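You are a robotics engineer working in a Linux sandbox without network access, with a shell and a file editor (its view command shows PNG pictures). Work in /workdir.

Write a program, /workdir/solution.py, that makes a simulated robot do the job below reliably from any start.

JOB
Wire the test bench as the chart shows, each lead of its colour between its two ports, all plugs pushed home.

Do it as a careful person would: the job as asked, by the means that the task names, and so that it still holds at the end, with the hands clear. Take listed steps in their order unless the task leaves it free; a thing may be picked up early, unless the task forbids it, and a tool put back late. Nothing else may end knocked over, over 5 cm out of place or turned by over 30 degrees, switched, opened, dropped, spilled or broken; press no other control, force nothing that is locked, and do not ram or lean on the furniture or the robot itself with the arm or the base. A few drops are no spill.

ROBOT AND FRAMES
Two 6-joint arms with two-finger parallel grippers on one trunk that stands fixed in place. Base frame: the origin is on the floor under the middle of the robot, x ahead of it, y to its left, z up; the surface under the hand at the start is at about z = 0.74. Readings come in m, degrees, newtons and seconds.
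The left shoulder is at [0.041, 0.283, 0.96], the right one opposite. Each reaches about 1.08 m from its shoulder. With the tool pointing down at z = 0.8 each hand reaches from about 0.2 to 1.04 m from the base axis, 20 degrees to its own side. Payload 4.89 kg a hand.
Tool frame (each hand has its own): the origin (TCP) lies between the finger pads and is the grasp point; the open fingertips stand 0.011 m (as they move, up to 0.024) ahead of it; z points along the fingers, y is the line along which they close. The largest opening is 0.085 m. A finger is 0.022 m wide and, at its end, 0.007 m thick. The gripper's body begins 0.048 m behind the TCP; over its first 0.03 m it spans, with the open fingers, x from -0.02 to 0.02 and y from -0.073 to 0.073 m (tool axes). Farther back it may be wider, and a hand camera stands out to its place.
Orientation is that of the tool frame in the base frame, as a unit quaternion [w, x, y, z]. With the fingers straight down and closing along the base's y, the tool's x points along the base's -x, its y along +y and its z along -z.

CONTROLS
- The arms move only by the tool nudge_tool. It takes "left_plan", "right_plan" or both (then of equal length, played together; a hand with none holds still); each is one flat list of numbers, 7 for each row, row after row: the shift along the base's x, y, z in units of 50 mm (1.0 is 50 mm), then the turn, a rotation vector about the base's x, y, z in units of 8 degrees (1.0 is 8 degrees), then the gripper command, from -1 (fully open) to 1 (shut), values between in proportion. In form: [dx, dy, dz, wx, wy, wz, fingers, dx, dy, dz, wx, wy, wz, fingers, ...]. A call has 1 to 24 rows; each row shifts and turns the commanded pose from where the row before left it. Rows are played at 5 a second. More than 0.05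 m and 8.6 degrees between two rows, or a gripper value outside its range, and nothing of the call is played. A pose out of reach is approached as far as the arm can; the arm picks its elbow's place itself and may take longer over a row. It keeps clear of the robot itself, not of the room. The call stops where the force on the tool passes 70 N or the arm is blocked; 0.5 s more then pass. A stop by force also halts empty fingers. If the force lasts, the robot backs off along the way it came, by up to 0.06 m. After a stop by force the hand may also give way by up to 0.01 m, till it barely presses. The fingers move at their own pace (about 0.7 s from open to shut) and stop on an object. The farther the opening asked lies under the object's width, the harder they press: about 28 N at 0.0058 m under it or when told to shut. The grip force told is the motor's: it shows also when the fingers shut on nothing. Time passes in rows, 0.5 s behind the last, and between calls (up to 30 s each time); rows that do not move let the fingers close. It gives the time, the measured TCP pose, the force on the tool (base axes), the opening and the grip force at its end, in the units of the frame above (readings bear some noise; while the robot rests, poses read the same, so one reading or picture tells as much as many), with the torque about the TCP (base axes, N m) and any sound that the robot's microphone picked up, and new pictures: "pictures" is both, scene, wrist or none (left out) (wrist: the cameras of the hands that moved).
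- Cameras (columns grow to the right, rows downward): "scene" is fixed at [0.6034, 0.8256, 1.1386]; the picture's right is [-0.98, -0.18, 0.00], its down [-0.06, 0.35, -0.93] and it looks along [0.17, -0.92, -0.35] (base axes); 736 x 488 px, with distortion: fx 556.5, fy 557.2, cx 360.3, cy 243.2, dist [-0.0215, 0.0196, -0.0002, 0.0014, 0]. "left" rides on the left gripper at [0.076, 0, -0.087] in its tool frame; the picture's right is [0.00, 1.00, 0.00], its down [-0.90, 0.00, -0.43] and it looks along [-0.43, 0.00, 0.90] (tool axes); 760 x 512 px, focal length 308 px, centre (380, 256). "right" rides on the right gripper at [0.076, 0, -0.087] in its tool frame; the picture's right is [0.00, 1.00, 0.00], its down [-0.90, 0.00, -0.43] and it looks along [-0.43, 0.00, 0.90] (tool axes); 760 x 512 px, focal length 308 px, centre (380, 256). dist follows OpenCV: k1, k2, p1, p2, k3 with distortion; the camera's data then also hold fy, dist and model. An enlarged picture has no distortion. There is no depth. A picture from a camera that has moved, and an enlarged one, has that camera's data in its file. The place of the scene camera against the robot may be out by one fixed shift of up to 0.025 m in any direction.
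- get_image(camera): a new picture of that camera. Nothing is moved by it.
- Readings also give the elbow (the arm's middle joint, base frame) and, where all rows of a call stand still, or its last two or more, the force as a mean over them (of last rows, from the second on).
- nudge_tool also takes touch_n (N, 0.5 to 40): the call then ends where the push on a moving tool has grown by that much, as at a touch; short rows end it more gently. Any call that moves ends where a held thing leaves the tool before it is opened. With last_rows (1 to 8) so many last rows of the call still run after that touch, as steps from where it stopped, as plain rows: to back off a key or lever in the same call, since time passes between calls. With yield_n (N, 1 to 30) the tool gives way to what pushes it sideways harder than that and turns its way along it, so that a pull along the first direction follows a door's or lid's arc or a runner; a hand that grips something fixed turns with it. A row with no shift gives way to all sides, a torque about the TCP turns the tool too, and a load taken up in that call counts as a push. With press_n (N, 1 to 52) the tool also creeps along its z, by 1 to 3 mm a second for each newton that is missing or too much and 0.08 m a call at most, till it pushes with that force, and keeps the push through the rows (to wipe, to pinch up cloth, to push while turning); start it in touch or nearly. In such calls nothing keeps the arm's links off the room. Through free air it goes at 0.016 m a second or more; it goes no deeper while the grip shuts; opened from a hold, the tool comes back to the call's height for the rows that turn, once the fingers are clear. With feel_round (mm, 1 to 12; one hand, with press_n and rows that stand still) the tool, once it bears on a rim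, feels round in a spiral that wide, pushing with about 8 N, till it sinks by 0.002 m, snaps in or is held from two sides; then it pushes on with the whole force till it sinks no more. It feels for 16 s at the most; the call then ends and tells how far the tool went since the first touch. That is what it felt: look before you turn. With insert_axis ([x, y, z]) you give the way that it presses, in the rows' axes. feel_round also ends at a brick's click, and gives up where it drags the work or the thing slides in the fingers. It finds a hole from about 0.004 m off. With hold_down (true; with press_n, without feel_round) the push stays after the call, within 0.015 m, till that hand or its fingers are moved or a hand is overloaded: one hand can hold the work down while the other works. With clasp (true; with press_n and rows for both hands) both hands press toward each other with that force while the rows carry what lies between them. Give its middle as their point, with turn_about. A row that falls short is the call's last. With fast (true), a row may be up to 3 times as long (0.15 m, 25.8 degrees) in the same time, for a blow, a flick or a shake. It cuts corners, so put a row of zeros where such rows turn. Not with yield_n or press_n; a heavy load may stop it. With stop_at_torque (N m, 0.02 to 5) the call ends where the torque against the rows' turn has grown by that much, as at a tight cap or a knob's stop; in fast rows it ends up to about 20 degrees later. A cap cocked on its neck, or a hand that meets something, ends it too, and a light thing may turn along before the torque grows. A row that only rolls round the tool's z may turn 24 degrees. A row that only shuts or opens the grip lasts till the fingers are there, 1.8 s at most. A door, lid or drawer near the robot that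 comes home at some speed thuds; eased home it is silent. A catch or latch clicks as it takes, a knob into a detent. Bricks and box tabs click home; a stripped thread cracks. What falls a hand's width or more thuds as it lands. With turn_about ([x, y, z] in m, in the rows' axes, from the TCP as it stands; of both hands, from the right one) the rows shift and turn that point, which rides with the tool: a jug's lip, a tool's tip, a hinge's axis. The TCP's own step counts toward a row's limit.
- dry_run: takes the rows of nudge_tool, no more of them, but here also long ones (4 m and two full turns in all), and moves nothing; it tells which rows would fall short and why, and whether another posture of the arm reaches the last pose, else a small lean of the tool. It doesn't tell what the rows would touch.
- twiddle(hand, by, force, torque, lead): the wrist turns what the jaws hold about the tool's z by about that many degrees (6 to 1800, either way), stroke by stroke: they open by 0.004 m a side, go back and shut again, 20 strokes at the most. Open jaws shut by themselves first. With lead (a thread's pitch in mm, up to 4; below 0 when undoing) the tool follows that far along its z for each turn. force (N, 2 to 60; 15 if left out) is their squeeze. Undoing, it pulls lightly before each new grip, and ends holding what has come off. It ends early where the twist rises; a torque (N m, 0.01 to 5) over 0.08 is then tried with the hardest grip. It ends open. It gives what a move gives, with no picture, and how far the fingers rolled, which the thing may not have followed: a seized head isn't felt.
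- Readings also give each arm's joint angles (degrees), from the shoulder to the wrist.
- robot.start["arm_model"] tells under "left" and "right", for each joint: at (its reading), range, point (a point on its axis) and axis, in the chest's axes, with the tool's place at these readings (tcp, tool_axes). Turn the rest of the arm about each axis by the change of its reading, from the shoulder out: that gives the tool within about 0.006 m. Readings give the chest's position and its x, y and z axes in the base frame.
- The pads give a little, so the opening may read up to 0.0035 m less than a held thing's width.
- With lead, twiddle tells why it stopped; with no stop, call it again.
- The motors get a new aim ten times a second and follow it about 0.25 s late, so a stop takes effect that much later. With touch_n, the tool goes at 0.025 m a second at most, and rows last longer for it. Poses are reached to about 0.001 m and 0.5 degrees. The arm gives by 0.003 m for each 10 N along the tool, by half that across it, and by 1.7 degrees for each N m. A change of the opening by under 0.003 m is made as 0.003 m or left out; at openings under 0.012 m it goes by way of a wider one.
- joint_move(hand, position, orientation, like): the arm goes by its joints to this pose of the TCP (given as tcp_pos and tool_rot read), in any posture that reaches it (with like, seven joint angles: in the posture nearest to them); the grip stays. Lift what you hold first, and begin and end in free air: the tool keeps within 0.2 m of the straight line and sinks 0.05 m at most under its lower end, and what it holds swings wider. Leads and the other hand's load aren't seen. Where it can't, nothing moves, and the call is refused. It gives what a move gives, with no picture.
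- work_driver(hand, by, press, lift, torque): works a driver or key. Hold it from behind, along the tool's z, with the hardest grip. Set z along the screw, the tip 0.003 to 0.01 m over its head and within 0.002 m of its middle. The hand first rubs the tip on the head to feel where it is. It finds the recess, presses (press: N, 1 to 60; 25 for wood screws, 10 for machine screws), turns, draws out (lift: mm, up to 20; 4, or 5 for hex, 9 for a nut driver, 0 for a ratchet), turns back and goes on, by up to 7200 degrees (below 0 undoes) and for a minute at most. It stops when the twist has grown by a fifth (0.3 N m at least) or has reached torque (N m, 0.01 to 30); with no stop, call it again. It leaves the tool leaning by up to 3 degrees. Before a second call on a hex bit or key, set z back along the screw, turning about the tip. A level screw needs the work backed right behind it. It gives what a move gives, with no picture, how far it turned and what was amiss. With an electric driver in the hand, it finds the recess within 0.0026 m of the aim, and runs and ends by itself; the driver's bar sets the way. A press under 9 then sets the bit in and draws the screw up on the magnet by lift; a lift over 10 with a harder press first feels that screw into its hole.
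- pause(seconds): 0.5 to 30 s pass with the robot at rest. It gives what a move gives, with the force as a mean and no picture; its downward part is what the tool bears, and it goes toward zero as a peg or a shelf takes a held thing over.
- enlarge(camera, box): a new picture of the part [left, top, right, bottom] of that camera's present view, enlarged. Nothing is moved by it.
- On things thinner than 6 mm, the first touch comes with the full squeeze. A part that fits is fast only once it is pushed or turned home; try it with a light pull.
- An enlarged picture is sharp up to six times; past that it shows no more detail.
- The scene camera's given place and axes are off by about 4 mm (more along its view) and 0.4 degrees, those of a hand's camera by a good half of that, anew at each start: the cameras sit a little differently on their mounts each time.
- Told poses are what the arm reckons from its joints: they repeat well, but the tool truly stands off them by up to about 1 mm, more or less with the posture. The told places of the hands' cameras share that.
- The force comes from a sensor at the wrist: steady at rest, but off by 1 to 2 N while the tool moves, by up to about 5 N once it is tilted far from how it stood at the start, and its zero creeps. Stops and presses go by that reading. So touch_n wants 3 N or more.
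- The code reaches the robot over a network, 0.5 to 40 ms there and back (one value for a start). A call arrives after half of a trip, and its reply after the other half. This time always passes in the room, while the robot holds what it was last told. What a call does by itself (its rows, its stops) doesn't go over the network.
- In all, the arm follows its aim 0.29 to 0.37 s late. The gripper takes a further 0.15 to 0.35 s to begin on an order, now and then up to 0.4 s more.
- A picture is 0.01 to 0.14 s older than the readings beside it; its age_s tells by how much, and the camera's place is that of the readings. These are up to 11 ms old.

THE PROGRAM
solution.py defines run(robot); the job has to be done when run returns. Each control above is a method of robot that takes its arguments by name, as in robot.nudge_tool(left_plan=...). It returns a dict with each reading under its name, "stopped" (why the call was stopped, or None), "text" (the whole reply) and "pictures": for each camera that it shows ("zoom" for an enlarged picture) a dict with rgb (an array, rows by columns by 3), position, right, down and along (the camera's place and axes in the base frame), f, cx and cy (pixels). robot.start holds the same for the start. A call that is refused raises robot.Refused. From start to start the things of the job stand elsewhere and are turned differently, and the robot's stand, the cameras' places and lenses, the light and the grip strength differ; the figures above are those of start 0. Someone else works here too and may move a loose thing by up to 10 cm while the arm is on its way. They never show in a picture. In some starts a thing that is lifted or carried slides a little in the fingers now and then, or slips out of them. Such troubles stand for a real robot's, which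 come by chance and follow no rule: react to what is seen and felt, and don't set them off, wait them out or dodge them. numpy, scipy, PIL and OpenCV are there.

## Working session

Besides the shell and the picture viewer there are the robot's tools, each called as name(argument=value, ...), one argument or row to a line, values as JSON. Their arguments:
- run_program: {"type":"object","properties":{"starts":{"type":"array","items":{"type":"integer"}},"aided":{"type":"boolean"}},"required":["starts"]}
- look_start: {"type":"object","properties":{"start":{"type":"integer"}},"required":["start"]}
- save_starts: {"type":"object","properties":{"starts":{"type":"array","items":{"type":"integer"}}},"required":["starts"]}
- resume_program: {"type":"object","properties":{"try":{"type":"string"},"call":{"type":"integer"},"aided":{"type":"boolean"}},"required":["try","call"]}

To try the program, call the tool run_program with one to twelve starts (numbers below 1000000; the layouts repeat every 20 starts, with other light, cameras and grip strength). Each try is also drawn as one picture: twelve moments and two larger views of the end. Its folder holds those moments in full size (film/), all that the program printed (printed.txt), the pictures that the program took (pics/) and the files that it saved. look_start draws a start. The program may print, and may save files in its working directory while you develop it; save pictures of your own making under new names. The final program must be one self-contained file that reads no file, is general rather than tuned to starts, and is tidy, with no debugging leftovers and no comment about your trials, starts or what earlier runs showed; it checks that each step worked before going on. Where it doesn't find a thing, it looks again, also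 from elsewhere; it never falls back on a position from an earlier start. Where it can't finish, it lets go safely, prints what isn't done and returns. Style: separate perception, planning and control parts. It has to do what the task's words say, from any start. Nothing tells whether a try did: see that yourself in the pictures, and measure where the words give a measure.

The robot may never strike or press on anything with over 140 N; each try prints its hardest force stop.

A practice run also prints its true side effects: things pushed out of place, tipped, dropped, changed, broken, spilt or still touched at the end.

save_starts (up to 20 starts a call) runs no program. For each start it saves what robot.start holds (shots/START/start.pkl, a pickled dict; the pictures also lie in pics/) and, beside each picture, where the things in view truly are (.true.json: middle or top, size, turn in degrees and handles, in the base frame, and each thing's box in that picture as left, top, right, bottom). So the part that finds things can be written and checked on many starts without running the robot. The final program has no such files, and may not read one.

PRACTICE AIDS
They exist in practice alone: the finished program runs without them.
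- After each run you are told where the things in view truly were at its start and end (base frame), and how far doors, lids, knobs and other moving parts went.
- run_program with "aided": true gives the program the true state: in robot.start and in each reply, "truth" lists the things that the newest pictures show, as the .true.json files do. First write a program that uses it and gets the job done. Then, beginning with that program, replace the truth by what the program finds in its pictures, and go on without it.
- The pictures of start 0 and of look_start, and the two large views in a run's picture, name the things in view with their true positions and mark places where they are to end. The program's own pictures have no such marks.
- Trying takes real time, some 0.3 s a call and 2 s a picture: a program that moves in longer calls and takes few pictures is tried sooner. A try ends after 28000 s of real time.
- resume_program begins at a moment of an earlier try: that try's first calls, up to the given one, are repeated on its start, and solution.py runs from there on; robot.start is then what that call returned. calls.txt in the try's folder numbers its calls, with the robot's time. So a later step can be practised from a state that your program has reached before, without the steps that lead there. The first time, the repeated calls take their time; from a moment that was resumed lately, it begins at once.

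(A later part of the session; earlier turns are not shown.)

View /tmp/a.png

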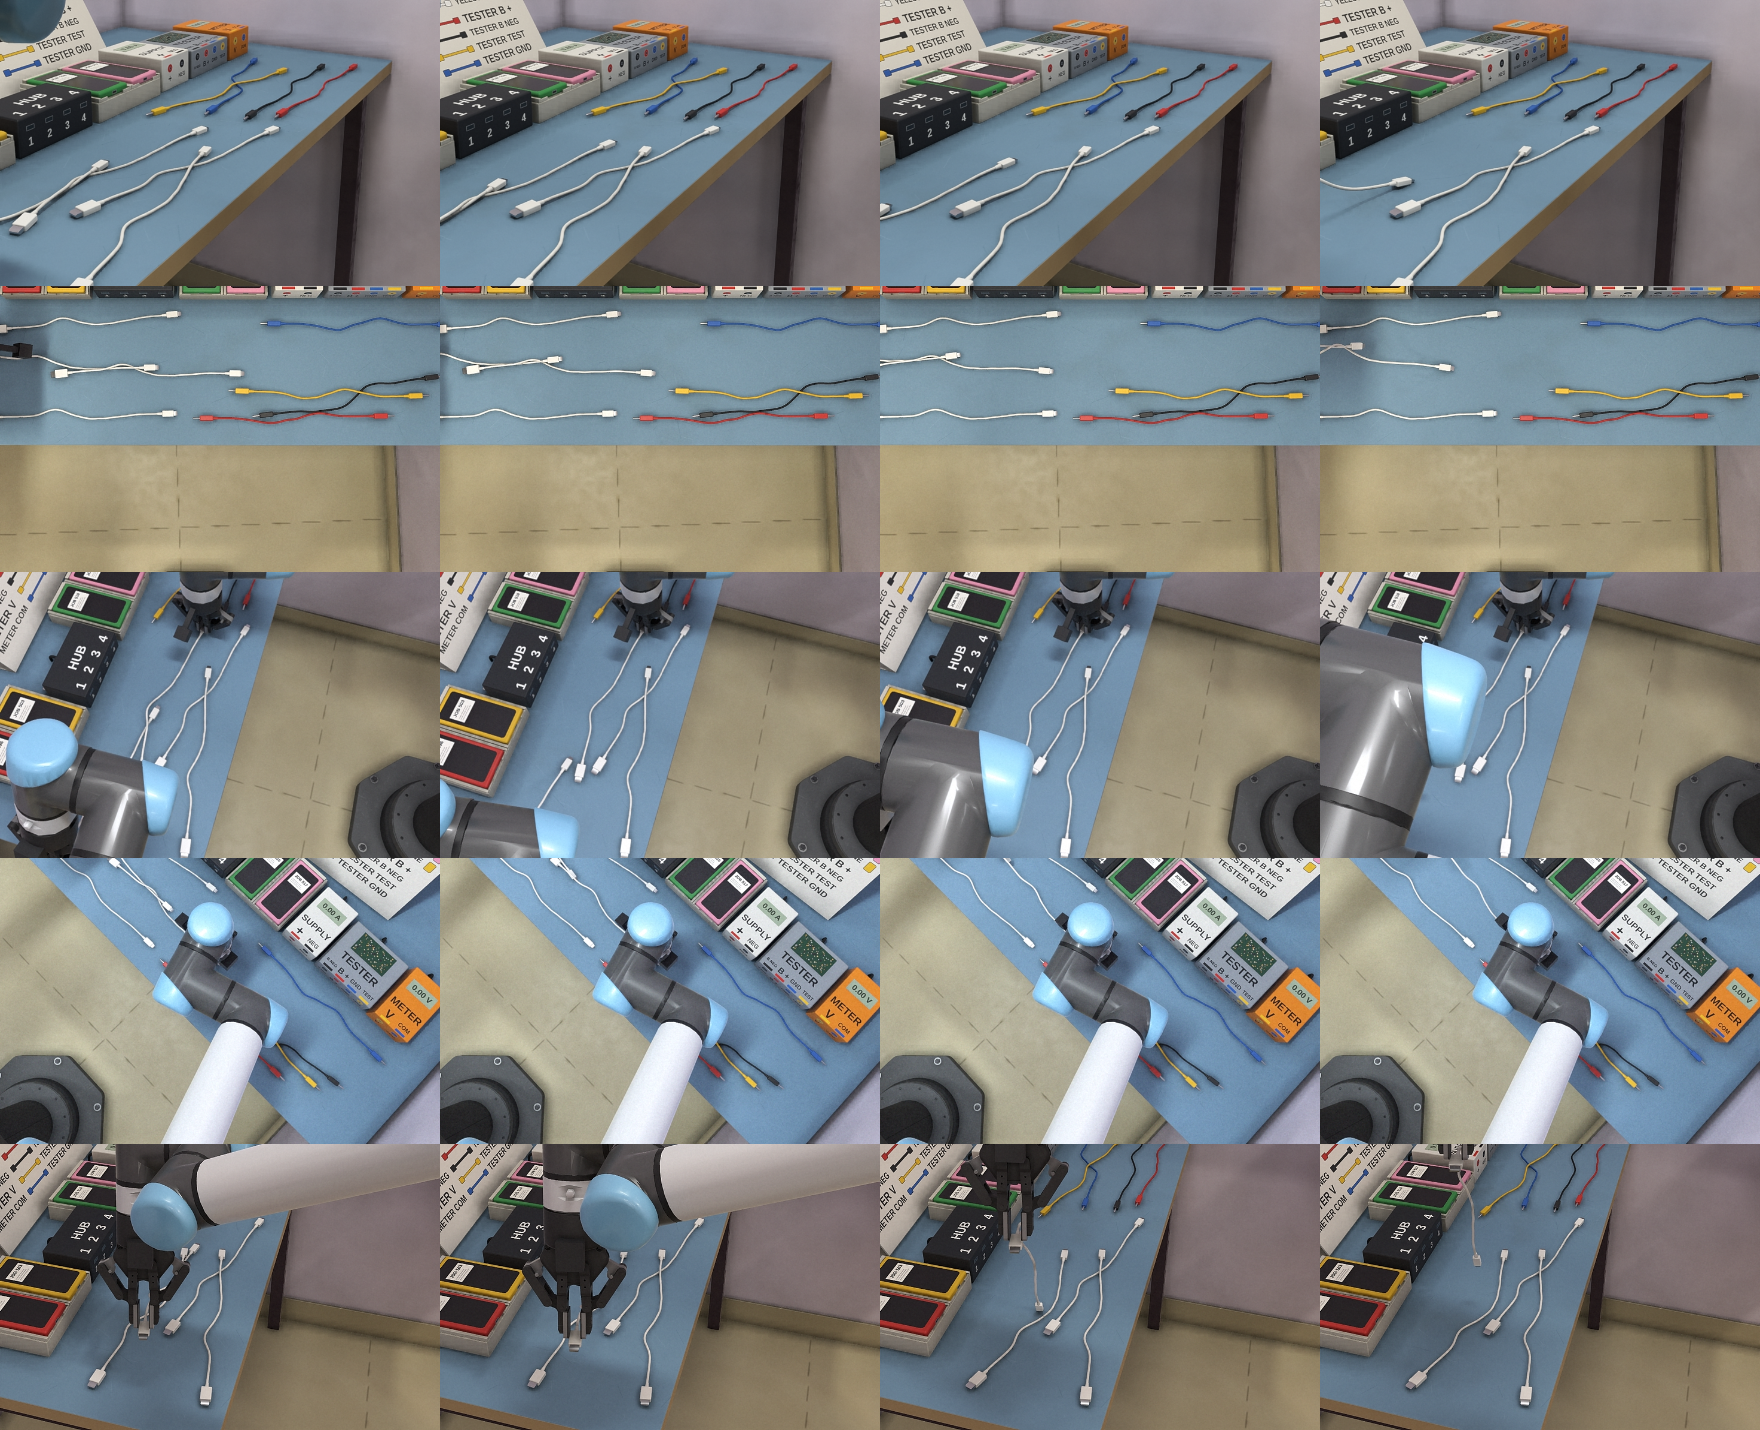

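```bash
cd /workdir && wc -l src/* && cat src/00_parts.py src/55_plan.py
```

```text
  296 src/00_parts.py
  192 src/10_views.py
  183 src/20_survey.py
  188 src/30_leads.py
   65 src/40_held.py
   68 src/50_reach.py
  347 src/55_plan.py
  251 src/60_arm.py
  347 src/70_job.py
 1937 total
"""Wire the test bench: four charging leads and four test leads, sixteen plugs.

The program surveys the bench with the hand cameras, reads from the chart which phone
belongs to which hub port, and then wires one lead after the other.  A lead is lifted
clear of the rest by one plug and laid down again so that its other end lies free; each
plug is measured in the fingers, lined up with its port and pushed until it snaps home.

All places are in the bench frame: x toward the devices, y along them to the left, z up
from the table top.  Lengths are in metres, angles in degrees.
"""
import itertools
import re
from dataclasses import dataclass, field, replace

import cv2
import numpy as np
from scipy import ndimage, optimize
from scipy.spatial.transform import Rotation


# ======================================================================================
# What is known of the parts and the robot
# ======================================================================================

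@dataclass(frozen=True)
class PlugType:
    """A plug's body and metal tip.  Its frame: origin at the body's front, x along the tip."""
    name: str
    length: float
    width: float
    height: float
    tip_length: float
    tip_width: float
    tip_height: float


WIDE = PlugType("wide", 0.024, 0.016, 0.008, 0.009, 0.012, 0.0045)
NARROW = PlugType("narrow", 0.022, 0.012, 0.0065, 0.0065, 0.00825, 0.0025)
TEST = PlugType("test", 0.026, 0.010, 0.009, 0.014, 0.0035, 0.0035)

SLEEVE_LENGTH = 0.009       # the strain relief behind a plug's body
CABLE_LENGTH = 0.295        # from sleeve to sleeve
LEAD_SPAN = 0.345           # of a stretched lead, from one plug's front to the other's middle
EDGE_RADIUS = 0.0015        # of a plug's body
PORT_PLAY = 0.0006          # between a tip and its hole, and also the width of the hole's rim
SOCKET_RING = 0.0075        # radius of the coloured ring round a test socket
PORT_HEIGHT = 0.040
DEVICE_HEIGHT = 0.061
PHONE_HEIGHT = 0.047
ROW_ENDS = (0.048, 0.032)   # how far the devices reach beyond the first and the last port
TABLE_HEIGHT = 0.74
WORKING_DEPTH = 0.28        # roughly, from the table's front edge to the devices

# Colours as they show beside a table top of colour TABLE_RGB.
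TABLE_RGB = np.array([125.0, 157.0, 183.0])
LEAD_RGB = {"white": (235, 232, 232), "red": (200, 55, 52), "black": (42, 40, 43),
            "yellow": (220, 178, 62), "blue": (45, 85, 175)}
PHONE_RGB = {"red": (200, 55, 52), "yellow": (220, 178, 55), "green": (55, 150, 75),
             "pink": (228, 150, 185)}
# Weights of the logarithms of red, green and blue in which a part stands out from the table.
CONTRASTS = {"white": (1, 0, -1), "red": (1, 0, -1), "yellow": (1, 0, -1), "metal": (1, 0, -1),
             "blue": (-1, 0, 0), "black": (0, 0, -1)}
TEST_COLOURS = ("red", "black", "yellow", "blue")

# The gripper, in the tool frame.
FULL_OPENING = 0.085
PAD_HALF_WIDTH = 0.011
PAD_THICKNESS = 0.0072
PAD_CORNER = 0.0052
TIP_REACH = 0.0243          # of nearly shut fingertips, ahead of the TCP
OPEN_TIP_REACH = 0.011
PIVOT_SETBACK = 0.018       # of the middle of the pads' hold behind a plug's front
CAMERA_PLACE = np.array([0.076, 0.0, -0.087])
CAMERA_AXES = np.array([[0.0, 1.0, 0.0], [-0.902, 0.0, -0.431], [-0.431, 0.0, 0.902]])
CAMERA_SIZE = (760, 512)
CAMERA_FOCAL = 308.5
CLEAR_ROWS = 296            # picture rows above the open fingers
ARM_GIVE = 0.0003           # metres for each newton
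PARKING_PLACE = np.array([0.40, 0.33, 1.06])    # of the idle left hand, in the base frame


class Setback(Exception):
    """A step did not work; the hand is to let go and the job to go on from a fresh look."""


# ======================================================================================
# Geometry
# ======================================================================================

FORWARD, LEFT, UP = np.eye(3)


def unit(vectors):
    return vectors / np.linalg.norm(vectors, axis=-1, keepdims=True)


def wrap(angle):
    return (angle + 180.0) % 360.0 - 180.0


def heading(yaw):
    """The level unit vector(s) of that yaw."""
    radians = np.radians(yaw)
    return np.stack([np.cos(radians), np.sin(radians), np.zeros_like(radians)], axis=-1)


def yaw_of(vector):
    return float(np.degrees(np.arctan2(vector[1], vector[0])))


def turned(yaw, pitch=0.0, roll=0.0):
    """Axes (columns) turned by yaw, rolled about the new x, then pitched nose down."""
    return Rotation.from_euler("ZXY", [yaw, roll, pitch], degrees=True).as_matrix()


@dataclass(frozen=True)
class Pose:
    """A place of the TCP.  The fingers lean by `tilt` toward `yaw`, with the camera behind."""
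    position: np.ndarray
    yaw: float = 0.0
    tilt: float = 0.0
    roll: float = 0.0

    @property
    def axes(self):
        return turned(self.yaw, 180.0 - self.tilt, self.roll)

    def shifted(self, shift):
        return replace(self, position=self.position + shift)

    def at_height(self, z):
        return replace(self, position=np.array([*self.position[:2], z]))

    def toward(self, other, share):
        def mix(a, b):
            return a + (b - a) * share
        return Pose(mix(self.position, other.position), mix(self.yaw, other.yaw),
                    mix(self.tilt, other.tilt), mix(self.roll, other.roll))


def placing(tool_point, place, yaw=0.0, tilt=0.0, roll=0.0):
    """The pose that brings a point of the tool to that place."""
    pose = Pose(np.asarray(place, float), yaw, tilt, roll)
    return pose.shifted(-pose.axes @ tool_point)


class Frame:
    """The bench frame, as seen from the robot's base frame."""

    def __init__(self, yaw):
        self.yaw = yaw
        self.axes = turned(yaw)

    def vector(self, base_vector):
        return np.asarray(base_vector, float) @ self.axes

    def point(self, base_point):
        return self.vector(base_point) - TABLE_HEIGHT * UP

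    def to_base(self, vector):
        return self.axes @ vector


@dataclass(eq=False)
class Port:
    """A socket on a device's face, and whether a plug is home in it."""
    kind: PlugType
    position: np.ndarray
    rgb: np.ndarray
    score: float
    name: str = ""
    filled: bool = False

    def ahead(self, distance):
        """The point that far in front of the port."""
        return self.position - distance * FORWARD

    @property
    def cable_end(self):
        """Where the cable leaves a plug that is home here."""
        return self.ahead(self.kind.length + SLEEVE_LENGTH)


@dataclass(eq=False)
class Link:
    """One line of the chart.

    While only one end is home, `landing` is where the other plug was laid, and `strangers`
    are the plugs of other leads that lay about before.
    """
    colour: str
    ports: tuple
    landing: np.ndarray = None
    strangers: list = field(default_factory=list)

    @property
    def open_ports(self):
        return [port for port in self.ports if not port.filled]

    def other(self, port):
        return self.ports[port is self.ports[0]]

    def covers(self, points, margin=0.0):
        """Whether any of these points of the table lies under the loop that the wired lead makes."""
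        low, high = sorted(port.position[1] for port in self.ports)
        depth = 0.43 * np.sqrt(CABLE_LENGTH ** 2 - (high - low) ** 2)
        return bool(np.any((points[..., 0] > self.ports[0].cable_end[0] - depth - margin)
                           & (np.abs(points[..., 1] - (low + high) / 2) < (high - low) / 2 + 0.01 + margin)))

    def __str__(self):
        return f"{self.colour} lead from {self.ports[0].name} to {self.ports[1].name}"


@dataclass
class Bench:
    """The table's front edge and ends, and the row of devices.  A wall adjoins the right end."""
    front: float
    right: float
    left: float
    face: float
    ports: list = field(default_factory=list)
    links: list = field(default_factory=list)

    @property
    def middle(self):
        return (self.left + self.right) / 2

    def edge_distance(self, points):
        """How far these points lie inside the table's open edges."""
        return np.minimum(points[..., 0] - self.front, self.left - points[..., 1])

    def in_row(self, points, margin=0.0):
        """Whether these points lie on or over the row of devices, or within that margin of it."""
        ends = [port.position[1] for port in self.ports]
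        return ((points[..., 0] > self.face - margin) & (points[..., 1] < max(ends) + ROW_ENDS[0] + margin)
                & (points[..., 1] > min(ends) - ROW_ENDS[1] - margin))


@dataclass(eq=False)
class Plug:
    """A plug that lies on the table; `position` is the middle of its body."""
    colour: str
    kind: PlugType
    position: np.ndarray
    yaw: float
    score: float

    def point(self, along):
        """The point of its axis that far ahead of the body's front."""
        return self.position + heading(self.yaw) * (self.kind.length / 2 + along)

    @property
    def cable_end(self):
        return self.point(-self.kind.length - SLEEVE_LENGTH)

    def matches(self, other, distance, angle):
        return (self.colour == other.colour and abs(wrap(self.yaw - other.yaw)) < angle
                and np.linalg.norm(self.position - other.position) < distance)


@dataclass(eq=False)
class Lead:
    """A loose lead, by the one or two plugs that were found of it."""
    plugs: list

    @property
    def line(self):
        """Points along the lead, taken as straight."""
        first, last = self.plugs[0], self.plugs[-1]
        return np.linspace(first.position, first.point(-LEAD_SPAN) if first is last else last.position, 18)


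@dataclass
class Hold:
    """A plug in the fingers: its front in the tool frame, and the tool's tilt that makes it level."""
    colour: str
    kind: PlugType
    front: np.ndarray
    tilt: float

    def pose_at(self, port, standoff, roll=0.0):
        """The pose that lines the plug up with a port, with its tip that far in front of it."""
        return placing(self.tip, port.ahead(standoff), 0.0, self.tilt, roll)

    @property
    def axis(self):
        return turned(0.0, self.tilt - 180.0) @ FORWARD

    @property
    def tip(self):
        return self.front + self.kind.tip_length * self.axis

    @property
    def protrusion(self):
        """How far the plug's body stands out ahead of the fingertips."""
        return (self.front - (-PAD_HALF_WIDTH, 0.0, TIP_REACH)) @ self.axis
# ======================================================================================
# Planning: which plug goes where, and how
# ======================================================================================

GRASP_TILT = 20.0           # leaves plug and port in the camera's view between the fingers
UPRIGHT_TILT = 4.0          # keeps the camera over the devices
RAKE_TILT = 15.0
RAKE_OPENING = 0.004
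GRASP_SETBACK = 0.0238      # of the fingertips' lowest corner behind a plug's front
GRASP_PLAY = 0.008          # of the opening over a plug's width
TRAVEL_HEIGHT = 0.13
SETTING_HEIGHT = 0.018      # from which a plug is lowered to the table by feel
HANG_HEIGHT = 0.40          # at which a lead hangs clear of everything
FAR_STANDOFF = 0.090        # at which the camera sees a held plug against the table
NEAR_STANDOFF = 0.020
MOST_CROWDING = 0.06        # of the fingers' places beside a plug that is to be grasped
LAYING_RADIUS = 0.345       # of the hand's arc round the tip of the free plug, so that the cable never buckles
LANDING_RADIUS = 0.29       # of a free plug round the port that holds its lead's other end


def fingertip_pose(point, yaw, tilt):
    """The pose that sets the lowest corner of the fingertips on the table at that point."""
    return placing(np.array([PAD_HALF_WIDTH, 0.0, TIP_REACH]), [*point[:2], 0.0], yaw, tilt)


def grasp_pose(plug, tilt=GRASP_TILT):
    return fingertip_pose(plug.point(-GRASP_SETBACK), plug.yaw, tilt)


def close_look_pose(plug):
    """Over a plug, with the camera looking steeply at it."""
    return grasp_pose(plug).shifted(0.10 * UP + 0.04 * heading(plug.yaw))


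def hold_of(plug, grasp):
    """How a plug sits in fingers that shut on it with their tips on the table."""
    front = (plug.point(0.0) - grasp.position) @ grasp.axes
    return Hold(plug.colour, plug.kind, front * (1.0, 0.0, 1.0), grasp.tilt)


def usual_hold(kind):
    plug = Plug("", kind, kind.height / 2 * UP, 0.0, 0.0)
    return hold_of(plug, grasp_pose(plug))


def hand_points(opening):
    """Points on the gripper and its camera, in the tool frame."""
    rises = np.array([0.0, 0.012, 0.025, 0.037, 0.039, 0.047, 0.055, 0.063, 0.072, 0.09])
    widths = opening / 2 + np.interp(rises, [0.0, 0.037, 0.039, 0.09], [0.0075, 0.010, 0.023, 0.054])
    depths = np.interp(rises, [0.037, 0.06], [PAD_HALF_WIDTH, 0.02])
    fingers = [(x * depth, y * width, TIP_REACH - rise) for rise, width, depth in zip(rises, widths, depths)
               for x in (-1, 0, 1) for y in (-1, -0.6, 0.6, 1)]
    return np.array(fingers + list(itertools.product((0.06, 0.08, 0.098), (-0.02, 0.0, 0.02), [-0.058])))


@dataclass
class Plugging:
    """A plug's way into its port, from the table or, with no `plug`, out of that same port.

    For a lead's first plug, `landing` is where the other one comes to lie.
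    """
    arm: object
    plug: Plug
    link: Link
    port: Port
    roll: float
    paths: list
    landing: np.ndarray = None


@dataclass
class Clearing:
    """A lead is lifted by one plug and laid out elsewhere.  If `rough`, cables may lie beside that plug."""
    arm: object
    plug: Plug
    paths: list
    rough: bool


@dataclass
class Raking:
    """The shut fingers go down behind a lead at `start` and draw it away from the devices."""
    arm: object
    plug: Plug
    start: Pose
    end: Pose


class Planner:
    """Chooses arms, grasps and paths on the surveyed bench."""

    def __init__(self, bench, arms):
        self.bench, self.arms = bench, arms
        self.tried = []

    def tries_near(self, place):
        """How often the fingers have gone for something at that place in vain."""
        return sum(np.linalg.norm((place - other)[:2]) < 0.012 for other in self.tried)

    # ---- the hand's way

    def viewpoint(self, eye, tilt, slack, preferred):
        """The arm and pose that bring a camera to that place, or within `slack` of it along y."""
        options = []
        for arm in self.arms:
            for shift in sorted(np.linspace(-slack, slack, 13), key=abs):
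                pose = placing(CAMERA_PLACE, eye + shift * LEFT, 0.0, tilt)
                if arm.kinematics.allows(pose, self.bench):
                    options.append((abs(shift) + slack / 2 * (arm is not preferred), arm, pose))
                    break
        if not options:
            raise Setback("no arm reaches a place to look from")
        return min(options, key=lambda option: option[0])[1:]

    def route(self, arm, start, goal):
        """The poses that lead from one pose to another over everything on the table."""
        first, last = (pose.at_height(max(pose.position[2], TRAVEL_HEIGHT)) for pose in (start, goal))
        for spare in (0.0, 0.25, 0.33, 0.42):
            inner = [replace(pose, position=np.array([min(pose.position[0], self.bench.face - spare / 2),
                                                      max(pose.position[1], self.bench.right + spare),
                                                      pose.position[2]])) for pose in (first, last)]
            route = [first, *inner, last] if spare else [first, last]
            if arm.kinematics.allows_path(route, self.bench):
                return route + [goal]
        return [first, last, goal]

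    def hand_is_clear(self, pose, opening, margin=0.005):
        """Whether the hand can come down to that pose past the devices and the plugs in them."""
        points = pose.position + hand_points(opening) @ pose.axes.T
        places = np.array([port.position[1] for port in self.bench.ports])
        tops = np.array([PHONE_HEIGHT if port.kind is NARROW else DEVICE_HEIGHT for port in self.bench.ports])
        near = np.abs(points[:, 1:2] - places) < np.abs(points[:, 1:2] - places).min(1, keepdims=True) + 0.025
        blocked = self.bench.in_row(points, margin) & (points[:, 2] < (near * tops).max(1) + 0.003)
        for port in self.bench.ports:
            if port.filled:
                blocked |= ((points[:, 0] > port.cable_end[0] - 0.012) & (points[:, 2] < PORT_HEIGHT + 0.008)
                            & (np.abs(points[:, 1] - port.position[1]) < port.kind.width / 2 + 0.005))
        return not blocked.any()

    def has_room(self, plug, tilt=GRASP_TILT):
        return (self.hand_is_clear(grasp_pose(plug, tilt), plug.kind.width + GRASP_PLAY)
                and self.bench.edge_distance(plug.point(-GRASP_SETBACK)) > 0.002)

    def lies_free(self, scan, plug, tilt=GRASP_TILT, rough=False):
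        return ((rough or scan.crowding(plug) < MOST_CROWDING) and self.tries_near(plug.position) < 2 + 2 * rough
                and self.has_room(plug, tilt))

    def can_grasp(self, arm, plug, tilt=GRASP_TILT):
        return all(arm.kinematics.allows(pose, self.bench) for pose in (grasp_pose(plug, tilt), close_look_pose(plug)))

    def roll_for(self, arm, port):
        """The least roll about a round pin with which an arm serves a port, or None if it cannot."""
        hold = usual_hold(port.kind)
        for roll in (0.0, -12.0, -20.0, -27.0, -34.0) if port.kind is TEST else (0.0,):
            if all(arm.kinematics.allows(hold.pose_at(port, standoff, roll), self.bench)
                   for standoff in (FAR_STANDOFF, -port.kind.tip_length - 0.004)):
                return roll
        return None

    def servers(self, port):
        """The arms that serve a port, each with its roll, the handiest first."""
        rolls = [(arm, self.roll_for(arm, port)) for arm in self.arms]
        return sorted((pair for pair in rolls if pair[1] is not None),
                      key=lambda pair: (-pair[1], np.linalg.norm(port.position - pair[0].kinematics.points[0])))

    # ---- laying a lead out

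    def hang_pose(self, arm, pose, slack):
        """That pose, or one a little lower and within `slack` of it, that the arm reaches; or None."""
        inward = unit((arm.kinematics.points[0] - pose.position) * (1.0, 1.0, 0.0))
        for nearer, lower in itertools.product(np.arange(0.0, slack + 0.001, 0.025), (0.0, 0.015, 0.03)):
            near = pose.shifted(nearer * inward - lower * UP)
            if arm.kinematics.allows(near, self.bench):
                return near
        return None

    def laying(self, arm, start, landing, goal):
        """Two paths: one lifts a lead clear from the hold at `start`, one lays it from `landing` toward `goal`.

        Returns None if the arm cannot follow them.
        """
        way = unit((goal.position - landing) * (1.0, 1.0, 0.0))
        middle = start.position - 0.12 * heading(start.yaw)
        top = self.hang_pose(arm, Pose(np.clip(
            middle, (self.bench.front + 0.08, self.bench.right + 0.33, HANG_HEIGHT),
            (self.bench.front + 0.16, self.bench.left - 0.12, HANG_HEIGHT)), start.yaw, start.tilt), 0.2)
        for drag, lean in ((0.015, 0.0), (0.015, -18.0), (0.015, 18.0), (0.05, 0.0)) if top else ():
            tip = landing - (0.018 + drag) * way
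            arc = [Pose(tip + (LAYING_RADIUS + 0.003 * count) * (np.cos(angle) * way + np.sin(angle) * UP),
                        yaw_of(way), start.tilt, lean * max(1.0 - count / 3, 0.0))
                   for count, angle in enumerate(np.radians([71.0, 60.0, 48.0, 36.0, 25.0, 16.0]))]
            hang = self.hang_pose(arm, arc[0].shifted(0.045 * UP), 0.0)
            paths = [start.shifted(0.07 * UP), top, hang], [*arc, goal]
            if hang and arm.kinematics.allows_path(paths[0] + paths[1], self.bench):
                return paths
        return None

    def landing_cost(self, scan, plug):
        """How bad a place this is for a plug that lands only roughly where it should."""
        overhang = 0.045 - self.bench.edge_distance(plug.position + 0.055 * heading(plug.yaw))
        if overhang > 0.03 or not self.has_room(plug):
            return np.inf
        return 4.0 * scan.clutter_at(plug.position) + 15.0 * max(overhang, 0.0) + 0.3 * self.tries_near(plug.position)

    def landings(self, scan, link, port):
        """The best places for the free plug of a lead whose other end goes into `port`, each with its cost."""
        other, options = link.other(port), []
        servers = self.servers(other)
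        for yaw in np.sign(other.position[1] - port.position[1]) * np.arange(101.0, 132.0, 5.0):
            plug = Plug(link.colour, other.kind, port.cable_end * (1, 1, 0) + LANDING_RADIUS * heading(yaw), yaw, 1.0)
            cost = self.landing_cost(scan, plug) + 0.004 * abs(abs(yaw) - 120.0)
            if cost < np.inf and any(self.can_grasp(arm, plug) for arm, _ in servers):
                options.append((cost, plug.position))
        return sorted(options, key=lambda option: option[0])

    # ---- plugging in

    def traps(self, link, lead):
        """Whether a link's loop would keep a lead from being taken.

        A test lead can be drawn out by an end that lies free, but under a phone's loop a lead drags the phone.
        """
        loops = [other for other in self.bench.links if other is link or not other.open_ports]
        return link.covers(lead.line) and (link.colour == "white" or not any(
            self.has_room(plug) and not any(loop.covers(plug.position, 0.02) for loop in loops) for plug in lead.plugs))

    def first_plug(self, scan, leads, links, harmless=False):
        """The best plan for starting one of these leads, or None; if `harmless`, its loop is to trap no other.

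        A phone's plug is never the first, since it cannot be drawn out again without dragging the phone.
        """
        options = []
        for link, port in ((link, port) for link in links for port in link.ports if port.kind is not NARROW):
            for lead in leads:
                covered = [other for other in leads if other is not lead and link.covers(other.line)]
                plugs = [plug for plug in lead.plugs if (plug.colour, plug.kind) == (link.colour, port.kind)
                         and self.lies_free(scan, plug)]
                if harmless and any(self.traps(link, other) for other in covered):
                    continue
                for (cost, landing), plug in itertools.product(plugs and self.landings(scan, link, port), plugs):
                    cost += (0.3 * len(covered) - 4.0 * lead.line[:, 0].mean() + 10.0 * scan.crowding(plug)
                             + 0.5 * (1.0 - plug.score + self.tries_near(plug.position)) - 0.3 * len(lead.plugs))
                    options.append((cost, plug, link, port, landing))
        for _, plug, link, port, landing in sorted(options, key=lambda option: option[0]):
            for arm, roll in self.servers(port):
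                goal = usual_hold(port.kind).pose_at(port, FAR_STANDOFF, roll)
                paths = self.can_grasp(arm, plug) and self.laying(arm, grasp_pose(plug), landing, goal)
                if paths:
                    return Plugging(arm, plug, link, port, roll, paths, landing)
        return None

    def fresh_start(self, scan, link):
        """A plan that draws a half-wired lead's plug out, lays the lead anew and plugs it in again; or None."""
        port = link.other(*link.open_ports)
        servers = [] if port.kind is NARROW else self.servers(port)
        for (_, landing), (arm, roll) in itertools.product(self.landings(scan, link, port), servers):
            start, goal = (usual_hold(port.kind).pose_at(port, standoff, roll) for standoff in (0.03, FAR_STANDOFF))
            paths = self.laying(arm, start, landing, goal)
            if paths:
                return Plugging(arm, None, link, port, roll, paths, landing)
        return None

    def second_plug(self, plug, link):
        """The plan for finishing a lead with this plug, or None."""
        port, = link.open_ports
        for arm, roll in self.servers(port):
            goal = usual_hold(port.kind).pose_at(port, FAR_STANDOFF, roll)
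            path = [grasp_pose(plug).shifted(0.06 * UP), goal.shifted(0.025 * UP), goal]
            if self.can_grasp(arm, plug) and arm.kinematics.allows_path(path, self.bench):
                return Plugging(arm, plug, link, port, roll, [path])
        return None

    # ---- getting leads out of the way

    def resting_places(self, scan, plug, lead):
        """Where a lead that is held by this plug can be laid clear of all loops, best first.

        Each place is the two plugs as they will lie, the held one first.
        """
        bench, options = self.bench, []
        others = np.array([other.position for other in scan.plugs if other not in lead.plugs]).reshape(-1, 1, 3)
        for x, y, yaw in itertools.product(bench.front + np.arange(0.04, 0.15, 0.015),
                                           np.arange(bench.right + 0.12, bench.left - 0.03, 0.04),
                                           (-100.0, -90.0, -80.0, 80.0, 90.0, 100.0)):
            held = replace(plug, position=np.array([x, y, 0.0]), yaw=yaw)
            free = Plug(plug.colour, {WIDE: NARROW, NARROW: WIDE, TEST: TEST}[plug.kind],
                        held.point(-LEAD_SPAN), -yaw, 1.0)
            line = Lead([held, free]).line
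            if (free.position[1] < bench.right + 0.12 or not scan.shows(line + 0.03 * heading(yaw))
                    or not scan.shows(free.point(0.04)) or any(link.covers(line, 0.02) for link in bench.links)):
                continue
            gaps = np.linalg.norm(others - line, axis=-1).min(1)
            cost = (self.landing_cost(scan, free) + 3.0 * scan.clutter_at(held.position)
                    + 4.0 * np.mean([scan.clutter_at(point) for point in line])
                    + 15.0 * (0.045 - gaps).clip(0).sum() + 0.3 * np.linalg.norm(line.mean(0) - lead.line.mean(0)))
            if cost < np.inf:
                options.append((cost, [held, free]))
        return [place for _, place in sorted(options, key=lambda option: option[0])]

    def clearing(self, scan, leads, links, rough=False):
        """A plan that lays one of these leads where it is in no loop's way and can be started; or None."""
        options = [(10.0 * scan.crowding(plug) - lead.line[:, 0].mean() + 0.02 * (plug.kind is NARROW)
                    + self.tries_near(plug.position), plug, lead) for lead in leads for plug in lead.plugs
                   if self.lies_free(scan, plug, UPRIGHT_TILT, rough)]
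        for _, plug, lead in sorted(options, key=lambda option: option[0]):
            arms = [arm for arm in self.arms if self.can_grasp(arm, plug, UPRIGHT_TILT)]
            for (held, free), arm in itertools.product(self.resting_places(scan, plug, lead)[:40], arms):
                goal = grasp_pose(held, UPRIGHT_TILT).shifted(SETTING_HEIGHT * UP)
                paths = self.laying(arm, grasp_pose(plug, UPRIGHT_TILT), free.position, goal)
                if paths and self.first_plug(scan, [Lead([held, free])], links):
                    return Clearing(arm, plug, paths, rough)
        return None

    def raking(self, scan, leads):
        """A plan that draws a plug of these leads away from the devices where it is too near for the hand."""
        options = []
        for plug in (plug for lead in leads for plug in lead.plugs):
            if plug.position[0] < self.bench.face - 0.075 or self.has_room(plug) or self.tries_near(plug.position) > 2:
                continue
            for point in (plug.position, *scan.course(plug, 0.15)):
                along = np.linalg.norm(point - plug.position)
                behind = point[0] + (0.006 if along else plug.kind.width / 2 + 0.004)
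                corner = np.array([min(behind, self.bench.face - 0.027), point[1], 0.0])
                stroke = self.bench.face - 0.075 - along / 3 - corner[0]
                under = scan.taken_share(corner + (0.001, -0.011, 0.0), corner + (0.022, 0.011, 0.0))
                swept = scan.taken_share(corner + (stroke - 0.025, -0.03, 0.0), corner + (-0.018, 0.03, 0.0))
                start = fingertip_pose(corner, 0.0, RAKE_TILT)
                if stroke < -0.005 and self.hand_is_clear(start, RAKE_OPENING, margin=0.003):
                    options.append((100.0 * (behind - corner[0]) + 3.0 * along + 3.0 * under + 3.0 * swept
                                    + 0.5 * self.tries_near(start.position), start, stroke, plug))
        for _, start, stroke, plug in sorted(options, key=lambda option: option[0]):
            end = start.shifted(stroke * FORWARD)
            for arm in self.arms:
                if arm.kinematics.allows_path([start.at_height(TRAVEL_HEIGHT), start, end], self.bench):
                    return Raking(arm, plug, start, end)
        return None

    def toward_start(self, scan, leads, links, tidy):
        """The next move toward starting one of these leads, or None.

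        If `tidy`, leads that a loop would trap are got out of the way first.
        """
        in_the_way = [lead for lead in leads if tidy and any(self.traps(link, lead) for link in links)]
        return (self.first_plug(scan, leads, links, harmless=True) or self.clearing(scan, in_the_way, links)
                or self.raking(scan, in_the_way) or self.first_plug(scan, leads, links)
                or self.clearing(scan, leads, links) or self.raking(scan, leads)
                or self.clearing(scan, leads, links, rough=True))
```

```bash
cd /workdir && cat src/70_job.py
```

```text
# ======================================================================================
# Control: handling plugs and leads
# ======================================================================================

TOUCH_FORCE = 4.0
PUSH_FORCE = 21.0
REGRIP = np.array([-0.003, 0.0, -0.002])
CLOSE_STANDOFF = 0.005      # of a plug's tip from its port when the push begins


class Handler:
    """Carries out the planner's plans with the rig's working arm."""

    def __init__(self, rig):
        self.rig = rig

    @property
    def arm(self):
        return self.rig.arm

    # ---- taking and leaving

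    def look_closely(self, plug, rough):
        """The plug as it lies now, from a close view."""
        self.rig.go(close_look_pose(plug))
        scan = Scan([self.arm.zoom_at(plug.position, 2.8)], self.rig.bench,
                    plug.position - 0.05, plug.position + 0.05, 0.0003)
        seen = next((seen for seen in scan.plugs if seen.matches(plug, 0.012, 25.0)), None)
        if seen is None:
            raise Setback("the plug no longer lies where it was seen")
        if scan.crowding(seen) > MOST_CROWDING and not rough:
            raise Setback("something lies in the fingers' way")
        return seen

    def touch_down(self, pose):
        """Lower the fingertips until they touch.  Tells whether that was on the bare table."""
        arm = self.arm
        arm.move(pose.shifted(0.03 * UP), pose.shifted(0.013 * UP), stride=0.025)
        if not arm.feel(pose.position - 0.007 * UP - arm.position, TOUCH_FORCE):
            raise Setback("the table was not felt")
        height = arm.position[2] - pose.position[2]
        if height > (0.0015 if arm.felt_heights else 0.0022):
            return False
        arm.felt_heights.append(height + arm.level)
        arm.shift(0.0008 * UP)
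        return True

    def grips(self, kind):
        """Whether the fingers are shut on the sides of such a part."""
        widths = (kind.width, kind.height) if kind is TEST else (kind.width,)
        return self.arm.holds and any(abs(self.arm.gap - width) < 0.0009 for width in widths)

    def grasp(self, plug, tilt=GRASP_TILT, rough=False):
        arm, tried = self.arm, self.rig.planner.tried
        tried.append(plug.position)
        arm.opening = plug.kind.width + GRASP_PLAY
        plug = self.look_closely(plug, rough)
        if not self.touch_down(grasp_pose(plug, tilt)) and not rough:
            raise Setback("the fingers came down on something")
        arm.set_opening(0.0)
        if not self.grips(plug.kind):
            self.let_go()
            raise Setback("the fingers did not get a proper hold")
        tried.pop()
        return hold_of(plug, arm.pose)

    def grasp_in(self, port, roll):
        """Take the plug in a port.  Tells whether it is still there."""
        arm, pose = self.arm, usual_hold(port.kind).pose_at(port, -port.kind.tip_length, roll)
        arm.opening = port.kind.width + GRASP_PLAY
        self.rig.go(pose.shifted(-0.06 * pose.axes[:, 2]))
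        arm.move(pose, stride=0.012)
        arm.set_opening(0.0)
        port.filled = self.grips(port.kind)
        if not port.filled:
            self.let_go()
        return port.filled

    def draw_out(self, plan):
        if not self.grasp_in(plan.port, plan.roll):
            raise Setback(f"the plug has left {plan.port.name}")
        self.arm.shift(-0.04 * FORWARD, stride=0.002)
        if not self.arm.heard("pop") and not self.grips(plan.port.kind):
            raise Setback(f"the plug stayed in {plan.port.name}")
        plan.port.filled = False
        return replace(usual_hold(plan.port.kind), colour=plan.link.colour)

    def carry(self, paths):
        """Follow these paths, and let the lead come to rest after each."""
        for path in paths:
            self.arm.move(*path, stride=0.03, rest=3)

    def let_go(self):
        """Open the fingers if they are shut, and draw them back."""
        arm = self.arm
        if arm.opening == 0.0:
            arm.set_opening(arm.gap + GRASP_PLAY)
        if arm.position[2] < TRAVEL_HEIGHT:
            arm.shift(-0.06 * arm.axes[:, 2], stride=0.025)

    def put_down(self):
        """Lower what the fingers hold the last bit of the way to the table, and leave it there."""
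        self.arm.feel((0.002 - SETTING_HEIGHT) * UP, TOUCH_FORCE, stride=0.003)
        self.let_go()

    def make_safe(self):
        """After a setback: lay down whatever is in the fingers, and clear the table."""
        arm, bench = self.arm, self.rig.bench
        if not arm.holds:
            return self.let_go()
        place = np.clip(arm.position, (bench.front + 0.08, bench.right + 0.15, 0.05),
                        (bench.face - 0.16, bench.left - 0.08, HANG_HEIGHT))
        arm.move(replace(arm.pose, position=place),
                 fingertip_pose(place, arm.pose.yaw, arm.pose.tilt).shifted(SETTING_HEIGHT * UP), stride=0.02)
        return self.put_down()

    # ---- plugging in

    def inspect(self, hold, port, roll):
        """How the plug sits in the fingers, seen in front of its port against the table."""
        arm = self.arm
        for standoff, aside in ((0.0, 0.0), (0.015, 0.015), (0.015, -0.015)):
            if standoff:
                arm.move(hold.pose_at(port, FAR_STANDOFF + standoff, roll).shifted(aside * LEFT), stride=0.02)
            if not self.grips(hold.kind):
                raise Setback("the plug has turned in the fingers or left them")
            seen, share = measure_hold(arm.zoom((380, 305), 5.0), arm.position, arm.axes, hold, arm.gap)
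            if share > 0.5:
                break
        else:
            raise Setback("the plug does not show clearly in the fingers")
        if not 4.0 < seen.tilt < 36.0 or seen.protrusion < -0.002:
            raise Setback("the plug sits badly in the fingers")
        return seen

    def tip_offset(self, hold, port):
        """Where the held plug's tip is, counted from the port."""
        return self.arm.position + self.arm.axes @ hold.tip - port.position

    def aim(self, hold, port, roll):
        """Line the tip up with the port, just in front of it.  Returns where the port was seen from."""
        arm = self.arm
        for reach, standoff in ((0.006, NEAR_STANDOFF), (0.003, 0.009)):
            view = arm.zoom_at(port.position, 5.0)
            position, clearness = locate_port(view, port, reach)
            if clearness > 0.5:
                port.position = position
            if standoff == NEAR_STANDOFF:
                arm.move(hold.pose_at(port, standoff + 0.02, roll), hold.pose_at(port, standoff, roll), stride=0.02)
            else:
                arm.shift(-standoff * FORWARD - self.tip_offset(hold, port))
        arm.shift(-CLOSE_STANDOFF * FORWARD - self.tip_offset(hold, port))
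        return view.eye

    def push(self, distance):
        """Push toward the devices, by that distance at most.  Tells whether a plug snapped home."""
        arm = self.arm
        arm.heard("snap")
        arm.feel((distance + ARM_GIVE * PUSH_FORCE + 0.004) * FORWARD, PUSH_FORCE, stride=0.0013)
        if arm.force[0] < -5.0:
            arm.shift(ARM_GIVE * arm.force[0] * FORWARD)
        return bool(arm.heard("snap"))

    def push_again(self, kind):
        """Take a plug that is most of the way in farther back, where the fingers cannot hinder it, and push."""
        arm = self.arm
        arm.set_opening(arm.gap + 0.005)
        arm.shift(REGRIP)
        arm.set_opening(0.0)
        if not self.grips(kind):
            raise Setback("the plug did not stay in its port")
        return self.push(0.004)

    def insert(self, hold, port, roll):
        """Push the held plug home.  The port's place is corrected by what is seen and felt of it."""
        arm, depth = self.arm, port.kind.tip_length
        for _ in range(5):
            hold = self.inspect(hold, port, roll)
            eye = self.aim(hold, port, roll)
            snapped = self.push(CLOSE_STANDOFF + depth)
            reached = self.tip_offset(hold, port)[0]
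            if snapped or reached > depth / 2:
                # A plug snaps a little before it is fully home, so it is pushed again in any case.
                if self.push_again(port.kind) or snapped:
                    return
                hold = replace(hold, front=hold.front - REGRIP @ arm.axes)
            else:
                # The tip has felt the face, so the port lies where its line of sight meets that.
                height = along_ray(eye, port.position, 0, port.position[0] + reached)[2]
                port.position = along_ray(eye, port.position, 2, np.clip(height, PORT_HEIGHT - 0.003,
                                                                         PORT_HEIGHT + 0.003))
            arm.shift(-(reached + NEAR_STANDOFF) * FORWARD, stride=0.005)
            arm.heard("pop")
            arm.move(hold.pose_at(port, FAR_STANDOFF, roll), stride=0.02)
        raise Setback(f"the plug did not go into {port.name}")

    def plug_in(self, plan):
        self.rig.use(plan.arm)
        hold = self.grasp(plan.plug) if plan.plug else self.draw_out(plan)
        self.carry(plan.paths)
        target = replace(plan.port)
        self.insert(hold, target, plan.roll)
        plan.port.position[1], plan.port.filled = target.position[1], True
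        self.let_go()

    def press(self, port):
        """Push the plug in a port once more.  Tells whether it had come loose or out."""
        arm, roll = self.rig.planner.servers(port)[0]
        self.rig.use(arm)
        loose = not self.grasp_in(port, roll) or self.push(port.kind.tip_length / 2)
        self.let_go()
        return loose

    # ---- getting leads out of the way

    def clear(self, plan):
        self.rig.use(plan.arm)
        self.grasp(plan.plug, UPRIGHT_TILT, plan.rough)
        self.carry(plan.paths)
        self.put_down()

    def rake(self, plan):
        arm = self.rig.use(plan.arm)
        self.rig.planner.tried += [plan.plug.position, plan.start.position]
        arm.opening = RAKE_OPENING
        self.rig.go(plan.start.at_height(TRAVEL_HEIGHT))
        arm.move(plan.start.shifted(0.05 * UP), stride=0.025)
        if not self.touch_down(plan.start):
            arm.shift(-0.0006 * UP)
        arm.shift(plan.end.position - plan.start.position, stride=0.008)
        arm.shift(0.005 * FORWARD + 0.002 * UP)
        self.let_go()


# ======================================================================================
# Control: the job
# ======================================================================================

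MOST_STEPS = 50             # for each group of four leads
MOST_TIDYING = 9            # of those steps, the ones that get leads out from under the loops to come
VIEW_SHIFTS = (0.0, 0.12, -0.12, 0.0, 0.28, -0.28)


class Job:
    """Wires the bench: first the test leads, then the charging leads."""

    def __init__(self, robot):
        self.rig = Rig(robot)
        self.planner, self.handler = self.rig.planner, Handler(self.rig)
        self.misses = self.tidyings = 0

    def scan(self, y):
        """The table round that place, seen from another side after each look that led to nothing."""
        return self.rig.scan(y + VIEW_SHIFTS[self.misses % len(VIEW_SHIFTS)])

    def carry_out(self, plan):
        if not plan:
            self.misses += 1
            raise Setback("no plug was found that can be taken")
        self.misses = 0
        self.tidyings += not isinstance(plan, Plugging)
        {Plugging: self.handler.plug_in, Clearing: self.handler.clear, Raking: self.handler.rake}[type(plan)](plan)

    def start_lead(self, links, middle):
        scan = self.scan(middle)
        leads = scan.leads([link.colour for link in links])
        plan = self.planner.toward_start(scan, leads, links, tidy=self.tidyings < MOST_TIDYING)
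        if isinstance(plan, Plugging):
            own = next(lead for lead in leads if plan.plug in lead.plugs)
            plan.link.landing = plan.landing
            plan.link.strangers = [plug for plug in scan.plugs if plug not in own.plugs]
        self.carry_out(plan)

    def finish_lead(self, link):
        planner, home = self.planner, link.other(*link.open_ports)
        scan = self.scan((home.position[1] + link.landing[1]) / 2)
        plug = scan.loose_end(link)
        plan = plug and planner.lies_free(scan, plug) and planner.second_plug(plug, link)
        if not plan and (plug or self.misses):
            planner.tried.append(link.landing)
            plan = planner.fresh_start(scan, link)
            link.landing = plan.landing if plan else link.landing
        self.carry_out(plan or plug and planner.raking(scan, [Lead([plug])]))

    def pops_heard(self):
        return sum(arm.heard("pop") for arm in self.rig.arms)

    def recheck(self, pops):
        """Look which plugs have come out; feel for more while that does not account for the pops heard."""
        filled = [port for port in self.rig.bench.ports if port.filled]
        for port in self.rig.empty_among(filled):
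            port.filled, pops = False, pops - 1
        for port in filled:
            if port.filled and pops > 0:
                pops -= self.handler.press(port)

    def step(self, links):
        pops = self.pops_heard()
        started = [link for link in self.rig.bench.links if len(link.open_ports) == 1]
        if pops:
            self.recheck(pops)
        elif started:
            self.finish_lead(started[self.misses // 2 % len(started)])
        else:
            self.start_lead([link for link in links if link.open_ports],
                            np.mean([port.position[1] for link in links for port in link.ports]))

    def attempt(self, action, *arguments):
        """Carry out an action, and after a setback get the hand empty and clear of the table."""
        for _ in range(4):
            try:
                action(*arguments)
                return
            except Setback as setback:
                print(f"Setback: {setback}.")
                action, arguments = self.handler.make_safe, ()

    def wire(self, links):
        self.misses = self.tidyings = 0
        for _ in range(MOST_STEPS):
            if self.misses < 2 * len(VIEW_SHIFTS) and any(link.open_ports for link in links):
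                self.attempt(self.step, links)

    def run(self):
        """Do the job.  Returns the chart's lines that are not wired."""
        self.rig.survey()
        links = self.rig.bench.links
        for _ in range(3):
            self.wire([link for link in links if link.colour != "white"])
            self.wire([link for link in links if link.colour == "white"])
            self.attempt(self.recheck, self.pops_heard())
            if not any(link.open_ports for link in links):
                break
        self.attempt(self.rig.park, self.rig.arm)
        return [link for link in links if link.open_ports]


def run(robot):
    try:
        unwired = Job(robot).run()
    except Setback as setback:
        print(f"The bench is not wired: {setback}.")
        return
    for link in unwired:
        print(f"Not done: the {link}.")
    if not unwired:
        print("All eight leads are wired as the chart shows.")
```

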